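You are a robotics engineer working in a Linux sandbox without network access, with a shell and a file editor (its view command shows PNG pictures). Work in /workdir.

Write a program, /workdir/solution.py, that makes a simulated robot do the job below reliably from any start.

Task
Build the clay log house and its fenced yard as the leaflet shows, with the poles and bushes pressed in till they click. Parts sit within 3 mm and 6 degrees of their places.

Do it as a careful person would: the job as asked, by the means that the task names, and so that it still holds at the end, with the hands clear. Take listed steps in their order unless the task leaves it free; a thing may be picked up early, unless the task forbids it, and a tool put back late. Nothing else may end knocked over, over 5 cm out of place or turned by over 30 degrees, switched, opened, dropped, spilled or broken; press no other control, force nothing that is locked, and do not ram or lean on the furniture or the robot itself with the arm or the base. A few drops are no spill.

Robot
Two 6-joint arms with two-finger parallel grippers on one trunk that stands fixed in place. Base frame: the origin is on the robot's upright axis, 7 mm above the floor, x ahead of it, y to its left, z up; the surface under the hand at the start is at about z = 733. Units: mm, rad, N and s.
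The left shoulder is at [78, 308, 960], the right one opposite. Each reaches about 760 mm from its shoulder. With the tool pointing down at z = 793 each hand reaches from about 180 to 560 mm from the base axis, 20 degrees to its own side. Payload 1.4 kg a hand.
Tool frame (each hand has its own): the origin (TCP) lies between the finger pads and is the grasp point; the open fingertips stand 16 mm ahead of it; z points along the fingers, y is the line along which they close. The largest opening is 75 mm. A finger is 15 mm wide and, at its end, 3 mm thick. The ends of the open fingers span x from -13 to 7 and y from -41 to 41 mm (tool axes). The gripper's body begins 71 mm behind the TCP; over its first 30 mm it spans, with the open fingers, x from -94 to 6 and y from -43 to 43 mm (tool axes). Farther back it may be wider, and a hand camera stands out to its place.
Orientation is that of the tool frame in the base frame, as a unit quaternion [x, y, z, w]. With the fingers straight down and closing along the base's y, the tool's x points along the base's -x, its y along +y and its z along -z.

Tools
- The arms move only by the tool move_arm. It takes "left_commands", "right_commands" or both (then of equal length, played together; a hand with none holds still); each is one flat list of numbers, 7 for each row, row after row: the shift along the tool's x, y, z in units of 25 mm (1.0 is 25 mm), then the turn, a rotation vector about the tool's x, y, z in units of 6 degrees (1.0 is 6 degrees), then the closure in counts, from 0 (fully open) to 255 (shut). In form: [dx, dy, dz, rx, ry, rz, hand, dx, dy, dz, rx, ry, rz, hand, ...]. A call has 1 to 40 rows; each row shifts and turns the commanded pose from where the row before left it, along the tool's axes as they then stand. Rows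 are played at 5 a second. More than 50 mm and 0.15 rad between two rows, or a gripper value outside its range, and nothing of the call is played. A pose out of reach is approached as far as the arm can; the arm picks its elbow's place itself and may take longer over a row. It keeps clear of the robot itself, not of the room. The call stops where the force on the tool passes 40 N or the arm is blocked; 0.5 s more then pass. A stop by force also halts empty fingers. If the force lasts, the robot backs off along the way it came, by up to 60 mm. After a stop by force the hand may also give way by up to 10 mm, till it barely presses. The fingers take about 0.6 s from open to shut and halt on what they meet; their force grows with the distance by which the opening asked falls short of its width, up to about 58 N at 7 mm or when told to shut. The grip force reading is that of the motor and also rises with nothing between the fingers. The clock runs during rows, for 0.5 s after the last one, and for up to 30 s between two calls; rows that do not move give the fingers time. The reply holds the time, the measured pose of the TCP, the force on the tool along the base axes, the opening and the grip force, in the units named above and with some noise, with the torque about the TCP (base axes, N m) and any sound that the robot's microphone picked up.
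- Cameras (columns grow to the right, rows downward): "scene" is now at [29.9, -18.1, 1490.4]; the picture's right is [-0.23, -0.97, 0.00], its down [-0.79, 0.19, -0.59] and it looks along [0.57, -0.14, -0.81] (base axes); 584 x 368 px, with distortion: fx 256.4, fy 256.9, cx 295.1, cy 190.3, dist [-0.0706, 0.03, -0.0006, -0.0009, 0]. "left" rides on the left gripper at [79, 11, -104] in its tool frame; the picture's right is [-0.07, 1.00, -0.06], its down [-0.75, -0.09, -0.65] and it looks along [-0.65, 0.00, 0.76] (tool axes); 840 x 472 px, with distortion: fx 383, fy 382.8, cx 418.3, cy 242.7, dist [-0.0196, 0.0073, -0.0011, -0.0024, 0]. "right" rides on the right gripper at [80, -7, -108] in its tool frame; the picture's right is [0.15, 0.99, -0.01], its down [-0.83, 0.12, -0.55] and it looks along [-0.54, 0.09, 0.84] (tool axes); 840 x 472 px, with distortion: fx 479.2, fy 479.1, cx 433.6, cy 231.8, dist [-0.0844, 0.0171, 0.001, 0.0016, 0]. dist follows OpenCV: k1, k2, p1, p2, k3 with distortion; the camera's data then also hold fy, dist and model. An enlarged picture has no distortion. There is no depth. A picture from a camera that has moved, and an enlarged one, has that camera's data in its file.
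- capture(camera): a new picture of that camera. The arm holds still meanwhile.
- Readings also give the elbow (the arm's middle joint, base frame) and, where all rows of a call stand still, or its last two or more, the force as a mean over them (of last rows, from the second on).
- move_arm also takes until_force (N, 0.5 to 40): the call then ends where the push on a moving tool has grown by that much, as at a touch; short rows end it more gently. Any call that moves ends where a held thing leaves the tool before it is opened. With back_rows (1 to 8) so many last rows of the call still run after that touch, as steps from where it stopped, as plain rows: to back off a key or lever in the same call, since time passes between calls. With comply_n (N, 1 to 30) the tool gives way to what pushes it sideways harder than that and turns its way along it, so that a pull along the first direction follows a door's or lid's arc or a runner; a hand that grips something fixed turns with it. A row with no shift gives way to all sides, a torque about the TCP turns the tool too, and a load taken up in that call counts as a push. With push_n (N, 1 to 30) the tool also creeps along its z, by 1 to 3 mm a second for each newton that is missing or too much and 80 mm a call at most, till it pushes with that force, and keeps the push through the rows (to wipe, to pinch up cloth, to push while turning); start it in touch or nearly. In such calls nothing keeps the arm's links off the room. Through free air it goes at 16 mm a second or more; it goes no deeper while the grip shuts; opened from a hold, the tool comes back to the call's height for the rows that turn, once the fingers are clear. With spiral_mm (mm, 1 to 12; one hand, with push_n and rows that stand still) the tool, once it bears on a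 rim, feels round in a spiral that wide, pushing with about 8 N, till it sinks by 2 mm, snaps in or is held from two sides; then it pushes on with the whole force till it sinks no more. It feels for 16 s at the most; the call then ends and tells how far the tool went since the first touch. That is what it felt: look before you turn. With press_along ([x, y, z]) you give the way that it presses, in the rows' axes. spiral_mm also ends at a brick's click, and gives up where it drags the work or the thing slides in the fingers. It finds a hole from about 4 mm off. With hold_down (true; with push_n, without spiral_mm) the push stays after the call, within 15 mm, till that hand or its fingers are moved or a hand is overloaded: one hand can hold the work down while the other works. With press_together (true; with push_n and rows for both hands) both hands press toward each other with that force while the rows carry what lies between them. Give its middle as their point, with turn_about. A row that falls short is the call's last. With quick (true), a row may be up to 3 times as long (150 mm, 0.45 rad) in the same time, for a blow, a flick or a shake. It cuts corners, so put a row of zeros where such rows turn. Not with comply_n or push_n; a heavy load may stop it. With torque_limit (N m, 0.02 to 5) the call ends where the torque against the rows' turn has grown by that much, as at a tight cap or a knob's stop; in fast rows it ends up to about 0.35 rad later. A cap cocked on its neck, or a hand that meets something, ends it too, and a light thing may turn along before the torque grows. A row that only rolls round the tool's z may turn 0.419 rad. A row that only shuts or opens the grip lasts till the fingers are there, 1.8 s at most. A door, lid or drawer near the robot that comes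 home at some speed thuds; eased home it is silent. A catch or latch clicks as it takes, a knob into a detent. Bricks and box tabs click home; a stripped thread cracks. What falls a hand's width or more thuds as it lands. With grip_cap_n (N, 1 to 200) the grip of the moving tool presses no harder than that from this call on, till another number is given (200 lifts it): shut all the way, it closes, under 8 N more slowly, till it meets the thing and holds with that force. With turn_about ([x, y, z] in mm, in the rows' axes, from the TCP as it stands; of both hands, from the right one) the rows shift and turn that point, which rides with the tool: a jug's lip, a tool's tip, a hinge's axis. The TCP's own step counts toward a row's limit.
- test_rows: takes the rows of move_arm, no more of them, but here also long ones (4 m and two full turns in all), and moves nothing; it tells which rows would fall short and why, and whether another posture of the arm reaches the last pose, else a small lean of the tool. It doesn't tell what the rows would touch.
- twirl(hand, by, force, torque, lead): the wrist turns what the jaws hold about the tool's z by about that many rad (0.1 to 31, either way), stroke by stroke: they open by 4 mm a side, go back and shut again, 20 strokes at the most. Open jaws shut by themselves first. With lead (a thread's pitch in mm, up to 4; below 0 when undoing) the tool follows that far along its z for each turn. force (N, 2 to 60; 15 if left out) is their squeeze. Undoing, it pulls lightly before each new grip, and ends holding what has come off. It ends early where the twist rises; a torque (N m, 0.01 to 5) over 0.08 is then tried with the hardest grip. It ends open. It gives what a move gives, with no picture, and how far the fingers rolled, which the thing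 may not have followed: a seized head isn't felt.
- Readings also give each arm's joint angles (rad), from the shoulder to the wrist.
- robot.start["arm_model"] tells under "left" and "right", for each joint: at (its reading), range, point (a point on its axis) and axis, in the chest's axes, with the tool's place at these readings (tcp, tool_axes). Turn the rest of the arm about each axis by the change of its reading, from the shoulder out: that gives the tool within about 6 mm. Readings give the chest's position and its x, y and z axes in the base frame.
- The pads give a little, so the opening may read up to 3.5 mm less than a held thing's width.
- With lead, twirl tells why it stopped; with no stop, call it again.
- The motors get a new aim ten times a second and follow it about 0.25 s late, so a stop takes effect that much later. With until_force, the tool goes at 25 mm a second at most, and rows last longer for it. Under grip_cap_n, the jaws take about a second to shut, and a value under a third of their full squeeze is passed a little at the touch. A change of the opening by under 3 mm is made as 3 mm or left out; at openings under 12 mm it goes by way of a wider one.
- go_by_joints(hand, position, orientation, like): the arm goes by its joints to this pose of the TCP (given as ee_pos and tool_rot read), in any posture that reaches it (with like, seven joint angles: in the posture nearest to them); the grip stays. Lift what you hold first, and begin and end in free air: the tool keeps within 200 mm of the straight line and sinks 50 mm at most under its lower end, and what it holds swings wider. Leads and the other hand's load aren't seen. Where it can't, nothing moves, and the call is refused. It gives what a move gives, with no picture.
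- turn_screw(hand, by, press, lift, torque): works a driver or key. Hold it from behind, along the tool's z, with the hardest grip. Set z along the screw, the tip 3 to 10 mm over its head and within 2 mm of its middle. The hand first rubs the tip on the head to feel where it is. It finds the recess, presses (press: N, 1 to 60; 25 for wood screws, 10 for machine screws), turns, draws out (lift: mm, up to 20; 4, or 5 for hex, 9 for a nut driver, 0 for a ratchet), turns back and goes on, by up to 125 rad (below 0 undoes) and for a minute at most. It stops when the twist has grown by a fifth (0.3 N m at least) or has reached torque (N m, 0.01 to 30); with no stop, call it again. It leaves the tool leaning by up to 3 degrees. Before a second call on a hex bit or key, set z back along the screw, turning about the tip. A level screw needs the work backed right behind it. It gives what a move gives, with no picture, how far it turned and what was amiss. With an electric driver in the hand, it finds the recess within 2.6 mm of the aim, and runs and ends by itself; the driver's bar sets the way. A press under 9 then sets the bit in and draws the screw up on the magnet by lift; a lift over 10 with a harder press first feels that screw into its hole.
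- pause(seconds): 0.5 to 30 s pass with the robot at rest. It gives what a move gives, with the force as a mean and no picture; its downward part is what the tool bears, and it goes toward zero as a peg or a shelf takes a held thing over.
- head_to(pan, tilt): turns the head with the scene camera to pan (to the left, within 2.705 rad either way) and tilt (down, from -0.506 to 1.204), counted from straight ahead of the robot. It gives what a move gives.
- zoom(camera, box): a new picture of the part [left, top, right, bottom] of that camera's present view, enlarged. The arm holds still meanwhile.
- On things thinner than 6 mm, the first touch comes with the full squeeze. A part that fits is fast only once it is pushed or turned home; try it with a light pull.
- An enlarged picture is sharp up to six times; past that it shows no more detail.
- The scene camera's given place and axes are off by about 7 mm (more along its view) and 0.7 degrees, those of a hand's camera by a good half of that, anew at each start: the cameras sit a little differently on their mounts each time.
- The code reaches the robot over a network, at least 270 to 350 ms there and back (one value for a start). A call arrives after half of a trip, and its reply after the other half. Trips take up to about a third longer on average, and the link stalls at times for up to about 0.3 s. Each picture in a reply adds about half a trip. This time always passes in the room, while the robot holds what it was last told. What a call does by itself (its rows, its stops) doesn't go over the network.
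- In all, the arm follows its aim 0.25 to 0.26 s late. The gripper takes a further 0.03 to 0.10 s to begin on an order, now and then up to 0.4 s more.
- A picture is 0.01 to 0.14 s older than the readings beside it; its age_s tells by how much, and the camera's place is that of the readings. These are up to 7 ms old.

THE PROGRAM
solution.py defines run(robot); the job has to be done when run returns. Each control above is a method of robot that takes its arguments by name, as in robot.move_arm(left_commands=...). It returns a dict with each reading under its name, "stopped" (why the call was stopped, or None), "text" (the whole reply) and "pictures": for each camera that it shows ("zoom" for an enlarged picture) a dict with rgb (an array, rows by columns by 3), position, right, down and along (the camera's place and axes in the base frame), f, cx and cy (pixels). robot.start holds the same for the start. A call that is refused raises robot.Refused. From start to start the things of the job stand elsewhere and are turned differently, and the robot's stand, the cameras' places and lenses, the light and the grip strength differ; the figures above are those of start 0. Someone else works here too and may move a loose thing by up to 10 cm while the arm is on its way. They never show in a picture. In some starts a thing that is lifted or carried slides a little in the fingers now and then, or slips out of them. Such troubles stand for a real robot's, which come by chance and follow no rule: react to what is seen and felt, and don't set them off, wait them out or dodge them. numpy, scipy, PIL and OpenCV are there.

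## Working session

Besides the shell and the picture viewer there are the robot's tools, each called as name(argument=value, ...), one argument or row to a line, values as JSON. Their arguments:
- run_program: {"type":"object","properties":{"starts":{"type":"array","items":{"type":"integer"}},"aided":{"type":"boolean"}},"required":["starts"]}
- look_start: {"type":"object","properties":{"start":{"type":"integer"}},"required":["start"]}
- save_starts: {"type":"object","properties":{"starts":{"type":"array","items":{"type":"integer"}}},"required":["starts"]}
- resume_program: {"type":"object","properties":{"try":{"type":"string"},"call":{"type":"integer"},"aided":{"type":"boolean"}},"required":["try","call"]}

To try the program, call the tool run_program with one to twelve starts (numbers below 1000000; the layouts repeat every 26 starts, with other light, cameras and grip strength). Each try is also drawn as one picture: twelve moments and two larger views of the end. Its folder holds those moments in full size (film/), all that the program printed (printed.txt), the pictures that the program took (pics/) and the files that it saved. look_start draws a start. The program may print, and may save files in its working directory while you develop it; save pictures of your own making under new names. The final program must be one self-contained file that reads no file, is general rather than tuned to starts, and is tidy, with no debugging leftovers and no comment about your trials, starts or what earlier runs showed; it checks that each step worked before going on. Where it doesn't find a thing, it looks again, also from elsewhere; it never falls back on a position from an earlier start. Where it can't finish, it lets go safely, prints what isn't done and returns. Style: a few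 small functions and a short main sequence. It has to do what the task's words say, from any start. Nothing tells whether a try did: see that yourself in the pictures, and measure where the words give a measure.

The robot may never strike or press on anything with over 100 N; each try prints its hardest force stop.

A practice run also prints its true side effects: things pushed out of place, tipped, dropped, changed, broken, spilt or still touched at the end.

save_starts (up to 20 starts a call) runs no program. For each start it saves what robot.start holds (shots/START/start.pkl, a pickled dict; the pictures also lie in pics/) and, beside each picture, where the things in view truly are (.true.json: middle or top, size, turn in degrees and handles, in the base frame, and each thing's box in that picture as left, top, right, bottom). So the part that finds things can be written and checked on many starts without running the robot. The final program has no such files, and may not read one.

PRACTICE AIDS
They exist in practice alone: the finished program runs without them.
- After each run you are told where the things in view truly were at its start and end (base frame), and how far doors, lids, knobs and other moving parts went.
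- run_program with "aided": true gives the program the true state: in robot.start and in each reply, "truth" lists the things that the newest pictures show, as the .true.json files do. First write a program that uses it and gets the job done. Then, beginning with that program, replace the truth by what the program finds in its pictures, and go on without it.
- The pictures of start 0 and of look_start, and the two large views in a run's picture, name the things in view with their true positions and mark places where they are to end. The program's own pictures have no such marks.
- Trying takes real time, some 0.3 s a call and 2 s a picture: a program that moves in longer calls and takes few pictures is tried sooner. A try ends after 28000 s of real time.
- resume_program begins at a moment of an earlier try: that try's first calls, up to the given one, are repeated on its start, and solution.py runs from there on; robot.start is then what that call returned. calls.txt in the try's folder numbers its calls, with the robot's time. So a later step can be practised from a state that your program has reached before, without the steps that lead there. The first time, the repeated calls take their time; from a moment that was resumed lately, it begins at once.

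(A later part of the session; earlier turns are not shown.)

```bash
cd /workdir && cat src/f_survey.py src/g_plans.py
```

```text
# ---------------------------------------------------------------- what lies on the table

class Thing:
    def __init__(self, kind, pose):
        self.kind, self.pose = kind, pose

    @property
    def pieces(self):
        return pieces_of(self.kind, self.pose)


def all_pieces(things):
    return [piece for thing in things for piece in thing.pieces]


def colour_doubt(view, thing, floor, grass):
    """How far the colours within a thing's outline are from what they should be; grass is the lawn's colour."""
    def area(pieces):
        return view.mask([np.maximum(apply(thing.pose, piece), (-np.inf, -np.inf, floor)) for piece in pieces])

    covered, doubts = view.cover.copy(), []
    for stuff, pieces in reversed(SHAPES[thing.kind].items()):
        colours = view.colours[cv2.erode(area(pieces), np.ones((3, 3))) > covered]
        covered |= area(pieces)
        if len(colours) < 100 * view.scale(thing.pose[:3, 3]) ** 2:
            continue
        tone, (greenest, reddest) = np.median(colours, 0), np.percentile(colours[:, 0], (3, 97))
        doubts.append(0 if grass is None else norm((tone - grass)[::2] - np.clip((tone - grass)[::2], *TONES[stuff])))
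        if stuff == 'roses' or thing.kind == 'window wall':
            doubts.append(max(0, 0.6 - (reddest - greenest)))
        elif stuff == 'clay':
            doubts.append(max(0, (norm(colours - tone, axis=1) > 0.25).mean() - 0.08, tone[0] - greenest - 0.45))
        if thing.kind == 'doorway wall':
            gap = view.colours[area(logs(-11, 11, 0, 1, 2)) > cv2.dilate(covered, np.ones((3, 3)))]
            doubts.append(0.5 * max(0, (norm(gap - tone, axis=1) < 0.2).sum() / (len(gap) + 10) - 0.4))
    return sum(doubts or [1])


def rated(views, kind, guess, spread, floor=0, grass=None):
    """How well a part suits the pictures near a guess, in outline and colours, and the part as fitted."""
    score, pose = fit(views, kind, guess, spread, floor)
    thing = Thing(kind, pose)
    return score / (1 + (colour_doubt(views[0], thing, floor, grass) / 0.15) ** 2), thing


def best_first(options):
    return sorted(options, key=lambda option: -option[0])


def paper_and_cloth(plan):
    """Marks what is as white as the leaflet, or blue, with the print between."""
    far = plan.rgb[:230, 400:1200, 2]
    white = np.median(plan.colours[:230, 400:1200][far >= np.percentile(far, 85)], 0)
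    pale = (plan.colours[..., 0] < white[0] + 0.06) & (plan.colours[..., 1] > white[1] - 0.1) & (plan.cover == 0)
    pale = cv2.morphologyEx(pale.astype(np.uint8), cv2.MORPH_OPEN, np.ones((7, 7)))
    return cv2.dilate(cv2.morphologyEx(pale, cv2.MORPH_CLOSE, np.ones((81, 81))), np.ones((9, 9)))


def find_room_wall(plan, height):
    """The wall that rises at the table's left edge."""
    ahead, across = np.mgrid[-200:200:8, 370:800:2]
    best = (0.04, 800, 0)
    for slope in np.arange(-0.4, 0.4, 0.008):
        points = np.dstack([500 + ahead, np.minimum(across + slope * ahead, 795), np.full(ahead.shape, height)])
        strips = sample(plan.colours, plan.project(points))
        steps = np.percentile(norm(strips[:, 3:] - strips[:, :-3], axis=2), 20, axis=0)
        best = max(best, (steps.max(), across[0, steps.argmax() + 1], slope))
    return Thing('room wall', shift(500, best[1], height) @ turn('z', heading((1, best[2]))))


def find_rack(plan, kind, height):
    turns = range(0, 180 if kind == 'wall rack' else 360, 2)
    rough = search(plan, kind, [shift(480, 0, height) @ turn('z', yaw) for yaw in turns], 700, 3)[0][1]
    poses = [rough @ turn('z', flip + yaw / 2) for flip in (0, 180) for yaw in range(-4, 5)]
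    return Thing(kind, search(plan, kind, poses, 8)[0][1])


def find_seated(plan, racks, wanted, grass):
    """Those of the wanted parts that stand in the racks."""
    options, found = [], []
    for rack in racks:
        for kinds, seat in SEATS[rack.kind]:
            play, spread = (16, (4, 1, 0.5, 4, 0.5, 1)) if kinds == WALLS else (2, (1, 1, 0.5, 1, 1, 1))
            options += [rated([plan], kind, search(plan, kind, [rack.pose @ seat], play)[0][1], spread,
                              rack.pose[2, 3] + RACK_TOP + 1, grass) for kind in set(kinds) & set(wanted)]
    for score, part in best_first(options):
        free = all(norm(part.pose[:3, 3] - other.pose[:3, 3]) > 35 for other in found)
        if score > 0.25 and free and [other.kind for other in found].count(part.kind) < wanted.count(part.kind):
            found.append(part)
    return found


def find_loose(plan, kind, height, grass):
    """The likeliest place where a part of this kind lies about, with its score."""
    found, kept = [], []
    for (rest, turns), x, y in product(RESTS[kind], range(250, 740, 160), range(-560, 700, 160)):
        poses = [shift(x, y, height + 6) @ turn('z', yaw) @ rest for yaw in turns]
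        found += search(plan, kind, poses, 85, 2)[:2]
    for _, pose in best_first(found):
        if len(kept) < 10 and all(norm(difference(pose, other)) > 20 for other in kept):
            kept.append(pose)
    return best_first(rated([plan], kind, pose, (5, 5, 6, 4, 4, 5), 0, grass) for pose in kept)[0]


class Scene:
    """What is known of the table: the lawn with what is built on it, the racks and the parts that still wait."""

    def __init__(self, head, lawn):
        self.head, self.lawn = head, lawn
        self.height = lawn.pose[2, 3] - LAWN_THICKNESS
        self.built, self.racks, self.parts = [], [], []
        self.fixtures = [Thing('table', shift(z=self.height)), Thing('trunk', np.eye(4))]

    @property
    def house(self):
        dowels = [('dowel', shift(*foot)) for foot in DOWELS]
        return [Thing(kind, self.lawn.pose @ place) for kind, place in [('lawn', np.eye(4)), *dowels, *self.built]]

    @property
    def things(self):
        return self.fixtures + self.house + self.racks + self.parts

    @property
    def missing(self):
        known = [kind for kind, _ in self.built] + [part.kind for part in self.parts]
        return list((Counter(KIT) - Counter(known)).elements())

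    def support(self, points):
        """The height of the table or the board under each point."""
        heights = [self.height + thickness * (abs(apply(inv(board.pose), points))[..., :2] < half).all(-1)
                   for board, thickness, half in [(self.lawn, LAWN_THICKNESS, (95, 100)),
                                                  *((rack, RACK_TOP, (140, 120)) for rack in self.racks)]]
        return np.max(heights, 0)

    def read(self, plan):
        """Finds the racks and the parts anew in a plan of the table."""
        self.racks, self.parts = [], []
        self.fixtures[2:] = self.fixtures[2:] or [find_room_wall(plan, self.height)]
        for kind in SEATS:
            plan.hide(all_pieces(self.house + self.racks))
            self.racks.append(find_rack(plan, kind, self.height))
        plan.hide(all_pieces(self.house + self.racks))
        self.plan, self.paper = plan, paper_and_cloth(plan)
        grass = np.median(plan.colours[plan.mask(self.house[0].pieces) > 0], 0)
        self.gather(plan, ['roof half'], grass, self.paper)
        self.parts += find_seated(plan, self.racks, self.missing, grass)
        self.gather(plan, RESTS, grass, self.paper)

    def gather(self, plan, kinds, grass, ignored):
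        """Looks for the missing parts of these kinds anywhere in a plan."""
        for kind in kinds:
            while True:
                plan.hide(all_pieces(self.house + self.parts + self.fixtures[1:2]))
                plan.cover |= ignored
                score, part = find_loose(plan, kind, self.height, grass) if kind in self.missing else (0, None)
                if score < (0.15 if kind == 'bush' else 0.3):
                    break
                points = apply(part.pose, marks(part.kind))
                level = part.pose[2, 3] + (self.support(points) - points[:, 2]).max() - 7 * (kind == 'bush')
                part.pose[:3, 3] = plan.ground(plan.project(part.pose[:3, 3]), level)
                self.parts.append(part)

# ---------------------------------------------------------------- keeping clear

FACETS = unit(np.array([(x, y, z) for x, y, z in product((-3, 0, 3), (-3, 0, 3), (-4, 0, 4))
                        if 0 < np.count_nonzero((x, y, z)) < 3], float))


@lru_cache(None)
def extents(kind):
    return (np.vstack(pieces_of(kind, np.eye(4))) @ FACETS.T).max(0)


@lru_cache(None)
def marks(kind):
    """Points spread over a part."""
    points = np.hstack([np.linspace(piece, piece.mean(0), 6) for piece in pieces_of(kind, np.eye(4))]).reshape(-1, 3)
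    return points[np.unique((points / 12).round(), axis=0, return_index=True)[1]]


@lru_cache(None)
def hand_balls(opening):
    """Middles and radii of balls that fill the fingers, the gripper's body and the camera."""
    balls = [(-44, 0, -140, 45), (85, 0, -115, 30), (35, 0, -125, 25), *product((-62, -26), (-32, 32), [-100], [36])]
    for z, side in product((14.5, 11, 7, 2, -4, -11, -19, -28, -38, -50), (-1, 1)):
        radius, back = np.interp(z, (-60, 16), (12.5, 1.5)), np.interp(z, (-60, -32, 16), (-94, -50, -6))
        balls += [(x, side * (opening / 2 + radius), z, radius) for x in np.linspace(back + radius, 7 - radius, 5)]
    return np.array(balls)


def arm_balls(arm, angles, opening):
    balls, links = hand_balls(round(opening)), arm.links(angles)
    limbs = np.linspace(links[:-1], links[1:], 5)[1:].reshape(-1, 3)
    return np.vstack([np.c_[apply(arm.forward(angles), balls[:, :3]), balls[:, 3]], np.insert(limbs, 3, 45, 1)])


def hand_pieces(arm):
    """The fingers and the gripper's body, for hiding in pictures."""
    finger = np.vstack([block((back, 7), (0, thick), (z,)) for back, thick, z in ((-7, 3, 16), (-50, 17, -32))])
    root = np.vstack([finger[4:], block((-94, 7), (0, 28), (-60, -75))])
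    jaws = [(piece + (0, arm.width / 2, 0)) * (1, side, 1) for piece in (finger, root) for side in (-1, 1)]
    return [apply(arm.pose, piece) for piece in (*jaws, block((-94, 6), (-45, 45), (-71, -110)))]


def gap_between(balls, others):
    return (norm(balls[:, None, :3] - others[:, :3], axis=2) - balls[:, 3:] - others[:, 3]).min(1)


class Obstacles:
    """Things, each wrapped in a few planes."""

    def __init__(self, things):
        self.planes = np.array([np.c_[FACETS, -extents(thing.kind)] @ inv(thing.pose) for thing in things])

    def gaps(self, points):
        return (self.planes @ np.insert(points, 3, 1, 1).T).max(1).min(0)

    def clearance(self, balls):
        """The least gap to any ball; the large ones have to keep farther off."""
        return (self.gaps(balls[:, :3]) - 1.25 * balls[:, 3]).min()


# ---------------------------------------------------------------- choosing grips

GRIPS = {  # thickness, height of the fingertips, and their places along the part
    'lower side wall': (11, 18, (0, -15, 15)), 'window wall': (11, 10, (0, -15, 15)), 'gable': (11, 38, (0, -14, 14)),
    'plain end wall': (11, 19, (0, -20, 20)), 'doorway wall': (11, 19, (-21, 21)), 'door': (6, 9, (0,)),
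    'short fence': (6.4, 9, (0,)), 'long fence': (6.4, 6, (-11, 11)), 'pole': (12, 36, (0,)), 'dowel': (4, 22, (0,)),
    'beam': (10, 1.5, (0, -10, 10)), 'roof half': (12, 49.5, (0, -10, 10)), 'bush': (22, 11.5, (0,))}
ROUND = ('pole', 'bush', 'dowel')


class Grip:
    """The tool's pose in a part's frame, the width that it holds, and how awkward that is."""

    def __init__(self, spot, yaw, pitch, width, cost, depth=16):
        self.pose = spot @ turn('z', yaw) @ turn('y', -pitch) @ DOWN @ shift(z=-depth)
        self.width, self.opening, self.cost = width, min(width + 16, 75), cost + abs(pitch - 8) / 12


@lru_cache(None)
def grips_for(kind):
    width, height, offsets = GRIPS[kind]
    if kind == 'bush':
        return [Grip(shift(z=height), yaw, pitch, width, 0, 9) for yaw in (0, 180) for pitch in range(-20, 41, 5)]
    grips = [Grip(turn('z', yaw) @ shift(offset, 0, height + abs(pitch) / 12), 0, pitch, width, rank)
             for yaw in range(0, 360, 30 if kind in ROUND else 180) for pitch in (-20, -10, 0, 10, 20, 30, 38)
             for rank, offset in enumerate(offsets)]
    if kind == 'roof half':
        grips += [Grip(shift(0, y, 42 - 0.75 * abs(y)), yaw, pitch, 50, 8 + abs(y) / 10)
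                  for y, yaw, pitch in product((-30, 0, 30), (-90, 90), (0, 15, 28, 38))]
    return grips


def turns_of(kind, pose):
    """The poses that come to the same as this one."""
    return [pose @ turn('z', yaw) for yaw in range(0, 360, 30 if kind in ROUND else 360 if kind == 'roof half' else 180)]


def awkwardness(arm, tool, opening, obstacles):
    """How hard it is to come straight down to a pose; infinite where it cannot be done."""
    poses = [shift(z=height) @ tool for height in (0, 50)]
    slack = arm.slack(poses[0])
    if slack < 0 or arm.slack(poses[1]) < 0:
        return np.inf
    balls = np.vstack([arm_balls(arm, arm.inverse(pose), opening) for pose in poses])
    clearance = obstacles.clearance(balls + (0, 0, 4, 0))
    return np.inf if clearance < 1 else max(0, 25 - slack) / 5 + max(0, 5 - clearance)


def best_move(arms, things, parts, targets):
    """The easiest way to take one of the parts to one of the targets: the arm, the part, the grip and the target."""
    best, least = None, np.inf
    for arm, part in product(arms, parts):
        obstacles = Obstacles([thing for thing in things if thing is not part])
        for grip in sorted(grips_for(part.kind), key=lambda grip: grip.cost):
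            taking = grip.cost
            if taking < least:
                taking += awkwardness(arm, part.pose @ grip.pose, grip.opening, obstacles)
            for target in targets:
                if taking < least:
                    cost = taking + 1.5 * awkwardness(arm, target @ grip.pose, grip.width + 10, obstacles)
                    best, least = ((arm, part, grip, target), cost) if cost < least else (best, least)
    return best


# ---------------------------------------------------------------- choosing places for the boards

def footprint(things, ways=((0, 0),), margin=0):
    """The ground that things cover at these shifts and between them."""
    corners = np.vstack(all_pieces(things))[:, :2].astype(np.float32)
    offsets = np.array(ways)[:, None] + margin * FACETS[:, :2]
    return cv2.convexHull((cv2.convexHull(corners) + offsets.reshape(-1, 2)).reshape(-1, 2).astype(np.float32))


def overlap(ground, other):
    return cv2.intersectConvexConvex(ground, other)[0] > 150


def riders(rack, parts):
    return [part for part in parts if (abs(apply(inv(rack.pose), part.pose[:3, 3]))[:2] < (140, 120)).all()]


def overreach(arm, kind, pose, ways):
    """By how many mm a part is too far off for an arm, roughly, at each of these shifts."""
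    sight = pose[:2, 3] + ways - arm.shoulder[:2]
    lengthwise = 0.7 if kind in ROUND else (unit(sight) @ pose[:2, 0]) ** 2
    return norm(sight, axis=1) - 480 - 75 * lengthwise


def nearer(arms, thing):
    return min(arms, key=lambda arm: norm(thing.pose[:3, 3] - arm.shoulder))


def lawn_ways(scene, arms):
    """Shifts of the lawn, the best first, each with its cost: the arms should reach the places of their parts."""
    ways = np.array(list(product(range(310, 440, 10), range(-140, 180, 10)))) - scene.lawn.pose[:2, 3]
    excess = [np.full(len(ways), -15)]
    for kind, place in chain(*STEPS):
        pose = scene.lawn.pose @ place
        source = next((part for part in scene.parts if part.kind == kind == 'bush'), scene.racks[kind not in WALLS])
        excess += [overreach(nearer(arms, source), kind, pose, ways), 240 - pose[0, 3] - ways[:, 0]]
    return sorted(zip(np.max(excess, 0) + norm(ways, axis=1) / 20, map(tuple, ways)))


def rack_ways(scene, arms, rack):
    """Shifts of a rack, the best first, each with its cost: its parts should come within reach."""
    ways = np.array(list(product(range(-200, 1, 10), range(-120, 121, 10))))
    excess = [overreach(nearer(arms, rack), part.kind, part.pose, ways) - 15 for part in riders(rack, scene.parts)]
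    costs = np.max([np.zeros(len(ways)), *excess], 0) * 2 + norm(ways, axis=1) / 20 + 5 * ways.any(1)
    points = apply(rack.pose @ shift(z=-RACK_TOP), marks(rack.kind)) + np.insert(ways, 2, 0, 1)[:, None]
    fouled = sample(scene.paper, scene.plan.project(points), 1).sum(1) + (points[..., 0] < 215).sum(1)
    allowed = fouled <= fouled[~ways.any(1)]
    return sorted(zip(costs[allowed], map(tuple, ways[allowed])))


def arrangement(scene, arms):
    """The shifts that bring the lawn and the racks within reach, in an order in which they do not meet."""
    def swept(board, *ways):
        return cv2.convexHull(np.vstack([grounds[board] + np.float32(way) for way in ways]))

    lawn, best, least = scene.house[0], [], np.inf
    grounds = {board: footprint([board]) for board in (lawn, *scene.racks)}
    options = {rack: rack_ways(scene, arms, rack) for rack in scene.racks}
    for total, way in lawn_ways(scene, arms):
        if total >= least:
            break
        moves = [(lawn, way)]
        for rack in scene.racks:
            for (cost, own), first in product(options[rack], (False, True)):
                if not (overlap(swept(lawn, (0, 0), way), swept(rack, own if first else (0, 0)))
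                        or overlap(swept(rack, (0, 0), own), swept(lawn, (0, 0) if first else way))):
                    moves.insert(0 if first else len(moves), (rack, own))
                    total += cost
                    break
        if len(moves) == 3 and total < least:
            best, least = moves, total
    return [(board, np.array(way)) for board, way in best if norm(way) > 8]
```

```bash
cd /workdir && cat src/h_hands.py dev/m3.py dev/dbg.py dev/env.py dev/mock.py dev/t10.py
```

```text
# ---------------------------------------------------------------- moving about and looking

class Lost(Trouble):
    """Something is not where it was thought to be."""


class Hand:
    """An arm at work in the scene."""

    def __init__(self, arm, other, scene):
        self.arm, self.other, self.scene = arm, other, scene

    def room(self, angles, obstacles):
        """How far the arm and its load would stay from things and from the other arm."""
        arm, balls = self.arm, arm_balls(self.arm, angles, self.arm.opening)
        others = arm_balls(self.other, self.other.angles, 75)
        apart = gap_between(balls[balls[:, 3] > 8], others[others[:, 3] > 8]).min()
        if arm.load:
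            balls = np.vstack([balls, np.insert(apply(arm.forward(angles) @ arm.load.pose, marks(arm.load.kind)), 3, 0, 1)])
        return min(obstacles.clearance(balls), apart - 20)

    def travel(self, goal):
        """Goes to a pose by the lowest route that is clear."""
        arm, obstacles, routes = self.arm, Obstacles(self.scene.things), []
        if norm(difference(goal, arm.pose)) < 12:
            return
        for level in self.scene.height + np.array([0, 120, 170, 230, 300, 380]):
            raised = [shift(z=level - pose[2, 3]) @ pose for pose in (arm.pose, goal) if pose[2, 3] < level - 15]
            stops = np.clip([arm.inverse(pose) for pose in (arm.pose, *raised, goal)], JOINT_LOW + 0.06, JOINT_HIGH - 0.06)
            path = np.linspace(stops[:-1], stops[1:], 14, axis=1).reshape(-1, 6)
            rooms = np.array([self.room(angles, obstacles) for angles in path])
            ends = [rooms[k] - 3 + 60 * norm(path - path[k], axis=1) for k in (0, -1)]
            routes.append((np.inf if (rooms > np.min(ends, 0).clip(max=25)).all() else rooms.min(), stops[1:]))
            if routes[-1][0] == np.inf:
                break
        room, stops = best_first(routes)[0]
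        if room < min(0, rooms[0] - 3):
            raise Trouble(f'the {arm.name} arm finds no clear way')
        for angles in stops:
            arm.jump(angles)

    def viewpoint(self, thing, earlier, distances, dips):
        """A pose from which the camera sees a thing well, and from another side than these earlier cameras."""
        arm, points = self.arm, apply(thing.pose, marks(thing.kind))
        middle, obstacles = points.mean(0), Obstacles(self.scene.things)
        screens = Obstacles([other for other in self.scene.things if other is not thing])
        others, options = arm_balls(self.other, self.other.angles, self.other.width), []
        for distance, bearing, dip in product(distances, range(-180, 180, 15), dips):
            pose = arm.gazing(middle, distance, bearing, dip)
            if arm.slack(pose) > 0 and self.room(arm.inverse(pose), obstacles) > 25:
                eye = apply(pose, arm.mount[:3, 3])
                sights = (points[:, None] + unit(eye - middle) * np.arange(12, distance, 14)[:, None]).reshape(-1, 3)
                gaps = np.minimum(screens.gaps(sights), gap_between(np.insert(sights, 3, 3, 1), others[others[:, 3] > 4]))
                alike = [abs(np.cos(np.radians(heading(middle - camera[:3, 3]) - bearing))) for camera in earlier]
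                options.append((6 * (gaps.reshape(len(points), -1) > 0).all(1).mean() - 3 * max(alike, default=0) ** 2
                                - 0.3 * norm(arm.inverse(pose) - arm.angles) - distance / 200 - dip / 60, pose))
        if not options:
            raise Trouble(f'the {arm.name} camera cannot get a look at the {thing.kind}')
        return best_first(options)[0][1]

    def picture(self, thing, points):
        """A picture of these points, in which whatever stands before the thing is marked."""
        arm = self.arm
        whole = View(None, arm.lens, arm.pose @ arm.mount)
        pixels = whole.project(points).clip(0, 2 * arm.lens[:2, 2])
        middle = whole.pose[:3, 3] + 200 * whole.ray((pixels.min(0) + pixels.max(0)) / 2)
        view = arm.look(middle, (np.ptp(pixels, axis=0) / (3.5, 2)).max() / whole.scale(middle))
        sight = (thing.pose - view.pose)[:2, 3]
        before = [other for other in self.scene.house[1:] + self.scene.parts
                  if (other.pose - thing.pose)[:2, 3] @ unit(sight) < -8]
        view.hide(all_pieces(before + self.scene.fixtures[1:2]) + hand_pieces(arm) + hand_pieces(self.other))
        return view

    def close_up(self, part):
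        return self.picture(part, (apply(part.pose, marks(part.kind))[:, None] + 25 * FACETS).reshape(-1, 3))

    def lawn_view(self, thing):
        """A picture of a thing over the lawn, with the camera located by the lawn; None if that fails."""
        lawn = self.scene.lawn
        view = self.picture(thing, np.vstack([*thing.pieces, *self.scene.house[0].pieces]))
        seen = lawn.seen_in(view)
        if seen is None:
            return None
        if norm(difference(seen, lawn.pose)) > 8:
            lawn.move_to(seen)
            raise Lost('the lawn has moved')
        view.pose = lawn.pose @ inv(seen) @ view.pose
        return view

    # ------------------------------------------------------------ taking

    def examine(self, part, grip):
        """Finds a part's exact pose from two sides, and stays above it."""
        above = shift(z=50) @ part.pose @ grip.pose
        self.travel(self.viewpoint(part, [above @ self.arm.mount], (220, 280), (45, 60, 75)))
        views = [self.close_up(part)]
        self.travel(above)
        views.append(self.close_up(part))
        score, found = located(views, part, self.scene.support(part.pose[:3, 3]))
        DBG('examine', views, found, score, difference(found.pose, part.pose))
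        if score < 0.2:
            raise Lost(f'the {part.kind} is not where it was')
        part.pose = found.pose

    def grasp(self, thing, grip):
        arm, tool = self.arm, thing.pose @ grip.pose
        self.travel(shift(z=50) @ tool)
        arm.opening = grip.opening
        arm.slide(shift(z=28) @ tool, 8)
        arm.settle(shift(z=28) @ tool, (2, 2, 6, 2, 2, 2))
        arm.slide(tool, 10)
        arm.settle(tool, 1.5)
        DBG('at', difference(arm.pose, tool))
        arm.set_jaws(0)
        DBG('gripped', difference(arm.pose, tool), arm.width)
        if not -3 < arm.width - grip.width < 3:
            raise Lost(f'the fingers miss the {thing.kind}')

    def take(self, part, grip):
        self.grasp(part, grip)
        self.arm.load = Thing(part.kind, inv(self.arm.pose) @ part.pose)
        self.scene.parts.remove(part)
        self.arm.slide(shift(z=55) @ self.arm.pose, 10)

    def let_go(self):
        arm = self.arm
        arm.set_jaws(arm.width + 14)
        arm.load = None
        arm.slide(shift(z=50) @ arm.pose, 10)
        arm.set_jaws(75)


def located(views, part, floor):
    """A part's pose from close pictures, with its score."""
    middle = marks(part.kind).mean(0)
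    weight, pull = np.diag((0.001, 0.001, 0.05)), np.zeros(3)
    turned = [nudged(part.pose, (0, 0, 0, 0, 0, yaw)) for yaw in ([0] if part.kind in ROUND else (-6, -3, 0, 3, 6))]
    for view in views:
        _, pose = search(view, part.kind, turned, 14, 1)[0]
        ray = unit(apply(pose, middle) - view.pose[:3, 3])
        across = np.eye(3) - np.outer(ray, ray)
        weight, pull = weight + across, pull + across @ (pose - part.pose)[:3, 3]
    pose[:3, 3] = part.pose[:3, 3] + np.linalg.solve(weight, pull)
    return rated(views, part.kind, pose, (3, 3, 3, 4, 4, 4), floor + 1)


# ---------------------------------------------------------------- fitting parts

ENTRIES = {  # the height over its seat at which a part has to be in line, and the height in the part that meets there
    'lower side wall': (59, 0), 'window wall': (23, 0), 'plain end wall': (32, 27), 'doorway wall': (32, 27),
    'gable': (5, 18), 'door': (8, -8), 'short fence': (8, -8), 'long fence': (8, -8), 'pole': (7, -7), 'bush': (7, -7),
    'beam': (7, 0), 'roof half': (4, 25)}


def measure(hand, watcher):
    """Looks from two sides how the load lies in the fingers, beside the lawn."""
    arm, views = hand.arm, []
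    part = Thing(arm.load.kind, arm.pose @ arm.load.pose)
    cameras = [arm.pose @ arm.mount]
    for looker in (hand, watcher, watcher, watcher):
        if looker is watcher:
            watcher.travel(watcher.viewpoint(part, cameras, (260, 320, 400), (25, 35, 50)))
            cameras.append(watcher.arm.pose @ watcher.arm.mount)
        views += filter(None, [looker.lawn_view(part)])
        if len(views) == 2:
            score, found = located(views[::-1], part, hand.scene.lawn.pose[2, 3])
            DBG('measure', views, found, score, untwist(inv(part.pose) @ found.pose))
            if score < 0.15:
                raise Lost(f'the {part.kind} is not seen in the fingers')
            arm.load.pose = inv(arm.pose) @ found.pose
            return
    raise Lost('the lawn is not made out')


def plunge(arm, tip, goal, any_turn):
    """Brings the load's tip to a goal below it. The shoulder's lift and the wrist move in jerks, so only the other
    joints steer, till the lift's arc leads to the goal."""
    for _ in range(6):
        slopes, miss = arm.jacobian(arm.angles, tip), difference(goal, arm.pose @ tip)
        change = np.zeros(6)
        joints = [0, 1, 2] if any_turn else [0, 1, 2, 5]
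        change[joints] = np.linalg.solve(slopes[np.ix_(joints, joints)], miss[joints])
        DBG(' steer', miss, change * 1000, (arm.aim - arm.angles) * 1000)
        play = np.array([0.0006, 1, 0.0008, 1, 1, 0.006])
        if (abs(change) < play).all():
            break
        arm.play([arm.leading(arm.angles + change, play)])
    lift = np.eye(6)[1] * (arm.angles + change + LAG + 0.012 - arm.aim)
    arm.play([arm.aim + lift * share for share in (0.4, 0.6, 0.8, 1)])
    DBG(' plunged', difference(goal, arm.pose @ tip), (arm.aim - arm.angles) * 1000)


def insert(hand, watcher, seat):
    """Sets the load into its seat."""
    arm, kind = hand.arm, hand.arm.load.kind
    entry, level = ENTRIES[kind]
    hover = shift(z=(24 if kind == 'gable' else entry) + 14) @ seat @ inv(arm.load.pose)
    hand.travel(shift(z=30) @ hover)
    arm.slide(hover)
    for attempt in range(6):
        if attempt % 2 == 0:
            measure(hand, watcher)
        home = seat @ inv(arm.load.pose)
        arm.slide(shift(z=entry + 6) @ home, 6)
        arm.settle(shift(z=entry + 6) @ home, (3, 3, 3, 0.8, 0.8, 1))
        plunge(arm, arm.load.pose @ shift(z=level), shift(z=entry + level) @ seat, kind in ROUND)
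        arm.slide(shift(z=-6) @ arm.pose, 3, (0, 0, -2))
        DBG(' probe', difference(arm.pose @ arm.load.pose, seat))
        if (arm.pose @ arm.load.pose - seat)[2, 3] < entry - 2.5:
            for force in ((10, 18, 26, 32) if kind in ROUND else (4, 9, 14)):
                arm.slide(home, 10, (0, 0, -force))
                DBG(' pushed', force, difference(arm.pose @ arm.load.pose, seat), arm.reply[arm.name + '_wrist_force'], SOUND(arm.reply))
                if (arm.pose @ arm.load.pose - seat)[2, 3] < 0.7 and kind not in ROUND or 'click' in arm.reply['text']:
                    return
        arm.slide(shift(z=entry + 10) @ home, 8)
    raise Trouble(f'the {kind} does not go in')


def drag_lawn(hands, way):
    scene = hands[0].scene
    lawn, goal = scene.lawn, shift(*way) @ scene.lawn.pose
    for _ in range(7):
        miss = difference(goal, lawn.pose)
        if norm(miss[:2]) < 15:
            return
        options = []
        for dowel, hand in product(scene.house[1:5], hands):
            lever = np.cross(dowel.pose[:3, 3] - lawn.pose[:3, 3], unit(miss[:3]))[2]
            rate = np.degrees(np.sign(lever) * max(abs(lever) - 12, 1) / (75 ** 2 + lever ** 2))
            length = min(norm(miss[:2]), (miss[5] + 13 * np.sign(rate)) / rate)
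            things = [thing for thing in scene.things if norm(thing.pose - dowel.pose) > 1]
            move = best_move([hand.arm], things, [dowel], [shift(*unit(miss[:3]) * length + (0, 0, 45)) @ dowel.pose])
            if move:
                options.append((length, hand, dowel, move[2]))
        if not options:
            raise Trouble('the lawn is out of reach')
        length, hand, dowel, grip = best_first(options)[0]
        hand.grasp(dowel, grip)
        start = hand.arm.pose
        hand.arm.haul(unit(miss[:2]) * length, 11)
        lawn.pose = shift(*(hand.arm.pose - start)[:2, 3]) @ lawn.pose
        DBG('hauled', length, difference(hand.arm.pose, start), hand.arm.reply[hand.arm.name + '_wrist_force'])
        hand.let_go()
        seen = lawn.seen_in(hand.picture(dowel, scene.house[0].pieces[0]))
        DBG('lawn', difference(seen, lawn.pose))
        lawn.move_to(seen)
        hand.travel(hand.arm.parked)
def work(arms,scene):
    lawn=scene.lawn
    hands=[Hand(a,b,scene) for a,b in (arms,arms[::-1])]
    if not scene.built and lawn.pose[0,3]>440:
        CKPT(arms,scene)
        for board,way in arrangement(scene,arms):
            if board.kind=='lawn': drag_lawn(hands,way)
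    for kind,place in chain(*STEPS):
        if kind=='bush' or any(k==kind and norm(p-place)<1 for k,p in scene.built): continue
        CKPT(arms,scene)
        move=best_move(arms,scene.things,[p for p in scene.parts if p.kind==kind],turns_of(kind,lawn.pose@place))
        DBG('=====',kind,move and move[0].name)
        if not move: continue
        arm,part,grip,seat=move; hand,watcher=hands if arm is arms[0] else hands[::-1]
        try:
            watcher.travel(watcher.arm.parked)
            hand.examine(part,grip); hand.take(part,grip); insert(hand,watcher,seat); scene.built.append((kind,place))
        except Trouble as e: DBG('TROUBLE',e)
        hand.let_go()
    for h in hands: h.travel(h.arm.parked)
def run(robot):
    if RESUME: arms,scene=RESTORE(robot)
    else:
        arms=[Arm(robot,n) for n in ('left','right')]
        for arm in arms: arm.park()
        head=Head(robot); lawn=Lawn(head)
        calibrate(arms,head,lawn); scene=Scene(head,lawn); scene.read(head.survey(scene.height))
    work(arms,scene)
    scene.head.look(scene.lawn.pose[:3,3],6)

# ---- development hooks
import pickle, time, traceback
np.set_printoptions(precision=2, suppress=True, linewidth=200)
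LOG=[]; REPLIES=[]
def P(*a):
    print(*a,file=open('dbg.txt','a'))
class Spy:
    def __init__(s,robot): s.r=robot; s.start=robot.start; s.Refused=robot.Refused; s.n=0; s.t=0
    def __getattr__(s,name):
        def call(**kw):
            r=getattr(s.r,name)(**kw); s.n+=1; s.t=r.get('time_s',s.t)
            REPLIES.append((name,kw,{k:({c:{a:b for a,b in p.items() if a!='rgb'} for c,p in v.items()} if k=='pictures' else v) for k,v in r.items()}))
            return r
        return call
_ls=least_squares
def least_squares(f,x,**kw):
    r=_ls(f,x,**kw)
    if len(x)==34 and kw['loss']=='cauchy': P('cal',r.x,'res',np.sort(abs(f(r.x)))[-4:])
    return r
_run=run
def run(robot):
    global SPY
    SPY=Spy(robot); t0=time.time()
    try: _run(SPY)
    finally:
        pickle.dump(dict(start=dict(robot.start),replies=REPLIES,log=LOG),open('log.pkl','wb')); print('real s',round(time.time()-t0),'cpu',round(time.process_time()))
import os
NPIC=[0]
def SOUND(r): return [l for l in r['text'].split('\n') if 'sound' in l.lower() or 'click' in l or 'thud' in l]
def DBG(tag,*a):
    if a and isinstance(a[0],list) and a[0] and isinstance(a[0][0],View):
        views,thing=a[:2]; a=(thing.kind,)+a[2:]; NPIC[0]+=1; ims=[]
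        for v in views:
            im=np.ascontiguousarray(v.rgb[...,::-1]); im[cv2.morphologyEx(v.cover,cv2.MORPH_GRADIENT,np.ones((2,2)))>0]=(255,0,255)
            for p in v.project(outline(v,thing.kind,thing.pose,3/v.scale(thing.pose[:3,3]))[0]).round().astype(int):
                if 0<=p[1]<im.shape[0] and 0<=p[0]<im.shape[1]: im[p[1],p[0]]=(255,255,0)
            ims.append(im)
        cv2.imwrite(f'o{NPIC[0]:03d}.jpg',np.hstack(ims),[cv2.IMWRITE_JPEG_QUALITY,93])
        pickle.dump(([dict(rgb=v.rgb,lens=v.lens,pose=v.pose,cover=v.cover) for v in views],thing.__dict__),open(f'o{NPIC[0]:03d}.pkl','wb')); tag+=f' #{NPIC[0]}'
    P(f'[{SPY.n} {SPY.t:.0f}s]',tag,*[np.round(x,1) if isinstance(x,np.ndarray) else round(x,2) if isinstance(x,float) else x for x in a])
class _Pk(pickle.Pickler):
    def persistent_id(s,o):
        if isinstance(o,Spy): return 'robot'
        if isinstance(o,type) and globals().get(o.__name__) is o and o.__module__==Spy.__module__: return o.__name__
class _Un(pickle.Unpickler):
    def persistent_load(s,k): return SPY if k=='robot' else globals()[k]
def CKPT(*state):
    state[1].plan.__dict__.pop('colours',0)
    _Pk(open(f'ck{SPY.n}.pkl','wb')).dump(state); P('ckpt',SPY.n)
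def RESTORE(robot):
    SPY.n=RESUME[1]; return _Un(open(f'/workdir/runs/{RESUME[0]}/ck{RESUME[1]}.pkl','rb')).load()
import glob,pickle,time,sys,os
for f in sorted(glob.glob('/workdir/src/*.py')): exec(compile(open(f).read(),f,'exec'))
sys.path.insert(0,'/workdir/tools'); from geo import loadpics,bgr,mont
np.set_printoptions(precision=2, suppress=True, linewidth=200)
class RB:
    def __init__(s,start): s.start=start
def mkarms(s=0):
    rb=RB(pickle.load(open(f'/workdir/shots/{s}/start.pkl','rb'))); return [Arm(rb,n) for n in ('left','right')]
class Replay:
    class Refused(Exception): pass
    def __init__(s,d):
        s.D=pickle.load(open(d+'/log.pkl','rb')); s.start=s.D['start']; s.n=0
        s.files=[f for f in sorted(glob.glob(d+'/pics/*.png'),key=lambda f:int(os.path.basename(f).split('_')[0])) if not os.path.basename(f).startswith('000_')]; s.k=0
    def __getattr__(s,name):
        def call(**kw):
            n,k,r=s.D['replies'][s.n]
            if name=='go_by_joints' and n!=name: raise s.Refused()
            assert n==name,(s.n,n,name); s.n+=1
            for p in r.get('pictures',{}).values(): p['rgb']=bgr(cv2.imread(s.files[s.k])); s.k+=1
            return r
        return call
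from truth import things
KIND={'log gable':'gable','plank door':'door','ridge beam':'beam','corner pole':'pole','rose bush':'bush'}
def truthparts(s,lawn):
    th=things(s); t=[t for t in th if 'lawn' in t['name']][0]; W=lawn@inv(shift(*np.array(t['centre'])-[0,0,21])@turn('z',t['yaw'])); out=[]
    for t in th:
        k=KIND.get(t['name'],t['name'])
        if k not in SHAPES: continue
        P=np.vstack([p for v in SHAPES[k].values() for p in v]); c=(P.max(0)+P.min(0))/2
        out.append((k,W@shift(*t['centre'])@turn('z',t['yaw']-(90 if k=='roof half' else 0))@shift(*-c),t['tilt']))
    return out
def mkview(d): return View(d['rgb'],d['lens'],d['pose'])
def draw(im,view,kind,pose,col=(255,255,0),s=1):
    pts=view.project(outline(view,kind,pose,1.5/view.scale(pose[:3,3])/s*2)[0])
    for p in ((pts+.5)*s-.5).round().astype(int):
        if 0<=p[1]<im.shape[0] and 0<=p[0]<im.shape[1]: im[p[1],p[0]]=col
class O: pass
def mkscene(s):
    d=pickle.load(open(f'/workdir/dev/sc{s}.pkl','rb')); l=O(); l.pose=d['lawn']; sc=Scene(None,l)
    sc.parts=[Thing(p['kind'],p['pose']) for p in d['parts']]; sc.racks=[Thing(p['kind'],p['pose']) for p in d['racks']]
    W={0:shift(500,468,sc.height)@turn('z',-10),10:shift(500,522,sc.height),2:shift(500,570,sc.height)@turn('z',-7),8:shift(500,530,sc.height)@turn('z',-12),13:shift(500,450,sc.height)@turn('z',-13)}.get(s,d['wall'])
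    sc.fixtures.append(Thing('room wall',W)); sc.paper=d['paper']; sc.plan=mkview(d['plan']); return sc
exec(open('/workdir/dev/env.py').read())
VERB=[0]
def DBG(*a):
    if VERB[0] or a[0] in('TROUBLE',): print(*[x for x in a if not isinstance(x,list)])
def SOUND(r): return ''
def CKPT(*a): pass
NC=Counter()
def _jump(self,angles):
    NC['jump']+=1
    if ((angles<JOINT_LOW)|(angles>JOINT_HIGH)).any(): print('LIMIT',angles)
    self.read=self.command=self.forward(angles)
def _play(self,path,**o):
    NC['play']+=1; NC['rows']+=len(path); self.read=self.command=self.forward(path[-1]); self.width=max(self.opening,getattr(self,'want',0)); self.reply=dict(self.reply,text='click')
def _look(self,point,radius):
    NC['look']+=1; return View(np.zeros((475,840,3),np.uint8),self.lens,self.pose@self.mount)
Arm.jump=_jump; Arm.play=_play; Arm.look=_look; Arm.straining=lambda s,a,f:np.zeros(6); LAG=LAG*0+1e-6
_g=Hand.grasp
def g(self,thing,grip,*a): self.arm.want=grip.width; return _g(self,thing,grip,*a)
Hand.grasp=g
def located(views,part,*a): return 1,Thing(part.kind,part.pose)
def mock(s):
    sc=mkscene(s); arms=mkarms(s); l=Lawn.__new__(Lawn); l.pose=sc.lawn.pose; sc.lawn=l; l.seen_in=lambda v:l.pose
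    for a in arms: a.park()
    return sc,arms
exec(open('/workdir/dev/mock.py').read()); exec(compile(open('/workdir/dev/m3.py').read(),'/workdir/dev/m3.py','exec'))
t=time.time(); sc,arms=mock(1); work(arms,sc); print(NC,time.time()-t,len(sc.built))
```

```bash
cd /workdir && ls; ls runs | tail -5; ls runs/024_start1 | head -80; ls runs/024_start1/film; ls v | head -50; cat tools/o.py tools/oc.py
```

```text
dev
mk.sh
pics
runs
shots
solution.py
src
start0
tools
v
022_start6
022_start7
022_start9
023_start1
024_start1
calls.txt
ck1000.pkl
ck185.pkl
ck212.pkl
ck271.pkl
ck288.pkl
ck319.pkl
ck429.pkl
ck461.pkl
ck515.pkl
ck552.pkl
ck62.pkl
ck657.pkl
ck782.pkl
ck878.pkl
ck910.pkl
ck967.pkl
ck97.pkl
dbg.txt
film
film.png
log.pkl
o001.jpg
o001.pkl
o002.jpg
o002.pkl
o003.jpg
o003.pkl
o004.jpg
o004.pkl
o005.jpg
o005.pkl
o006.jpg
o006.pkl
o007.jpg
o007.pkl
o008.jpg
o008.pkl
o009.jpg
o009.pkl
o010.jpg
o010.pkl
o011.jpg
o011.pkl
o012.jpg
o012.pkl
o013.jpg
o013.pkl
o014.jpg
o014.pkl
o015.jpg
o015.pkl
o016.jpg
o016.pkl
o017.jpg
o017.pkl
o018.jpg
o018.pkl
o019.jpg
o019.pkl
o020.jpg
o020.pkl
o021.jpg
o021.pkl
o022.jpg
o022.pkl
o023.jpg
o023.pkl
o024.jpg
o024.pkl
o025.jpg
o025.pkl
o026.jpg
o026.pkl
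o027.jpg
o027.pkl
o028.jpg
o028.pkl
o029.jpg
o029.pkl
00_0s.png
01_47s.png
02_98s.png
03_155s.png
04_215s.png
05_332s.png
06_453s.png
07_658s.png
08_769s.png
09_947s.png
10_1107s.png
11_1344s.png
a.png
b.png
import sys,cv2,numpy as np
sys.path.insert(0,'/workdir/tools'); from mont import mont
d=sys.argv[1]; s=float(sys.argv[2]); ims=[cv2.imread(f'/workdir/runs/{d}/o{int(n):03d}.jpg') for n in sys.argv[3:]]
w=max(i.shape[1] for i in ims); ims=[np.pad(i,((0,0),(0,w-i.shape[1]),(0,0))) for i in ims]
cv2.imwrite('/workdir/v/a.png',mont(ims,1 if s>.6 else 2,s))
# crops round the fitted thing: oc.py run half n n n
exec(open('/workdir/dev/env.py').read())
d=sys.argv[1]; h=float(sys.argv[2]); ims=[]
for n in sys.argv[3:]:
    V,t=pickle.load(open(f'/workdir/runs/{d}/o{int(n):03d}.pkl','rb'))
    for x in V:
        v=mkview(x); c=apply(t['pose'],marks(t['kind']).mean(0)); p=v.project(c); k=200/(h*v.scale(c)); M=np.array([[k,0,200-k*p[0]],[0,k,200-k*p[1]],[0,0,1]])
        im=bgr(cv2.warpAffine(v.rgb,M[:2],(400,400),flags=cv2.INTER_CUBIC)); im=(255*(im/255)**.7).astype(np.uint8); w=View(im,M@v.lens,v.pose)
        for q in w.project(outline(w,t['kind'],t['pose'],h/30)[0]).round().astype(int): cv2.circle(im,q.tolist(),0,(255,255,0))
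        im=np.ascontiguousarray(im[::-1,::-1]); cv2.putText(im,n,(5,20),0,.6,(255,255,255),2); ims.append(im)
cv2.imwrite('/workdir/v/a.png',mont(ims,4,1))
```

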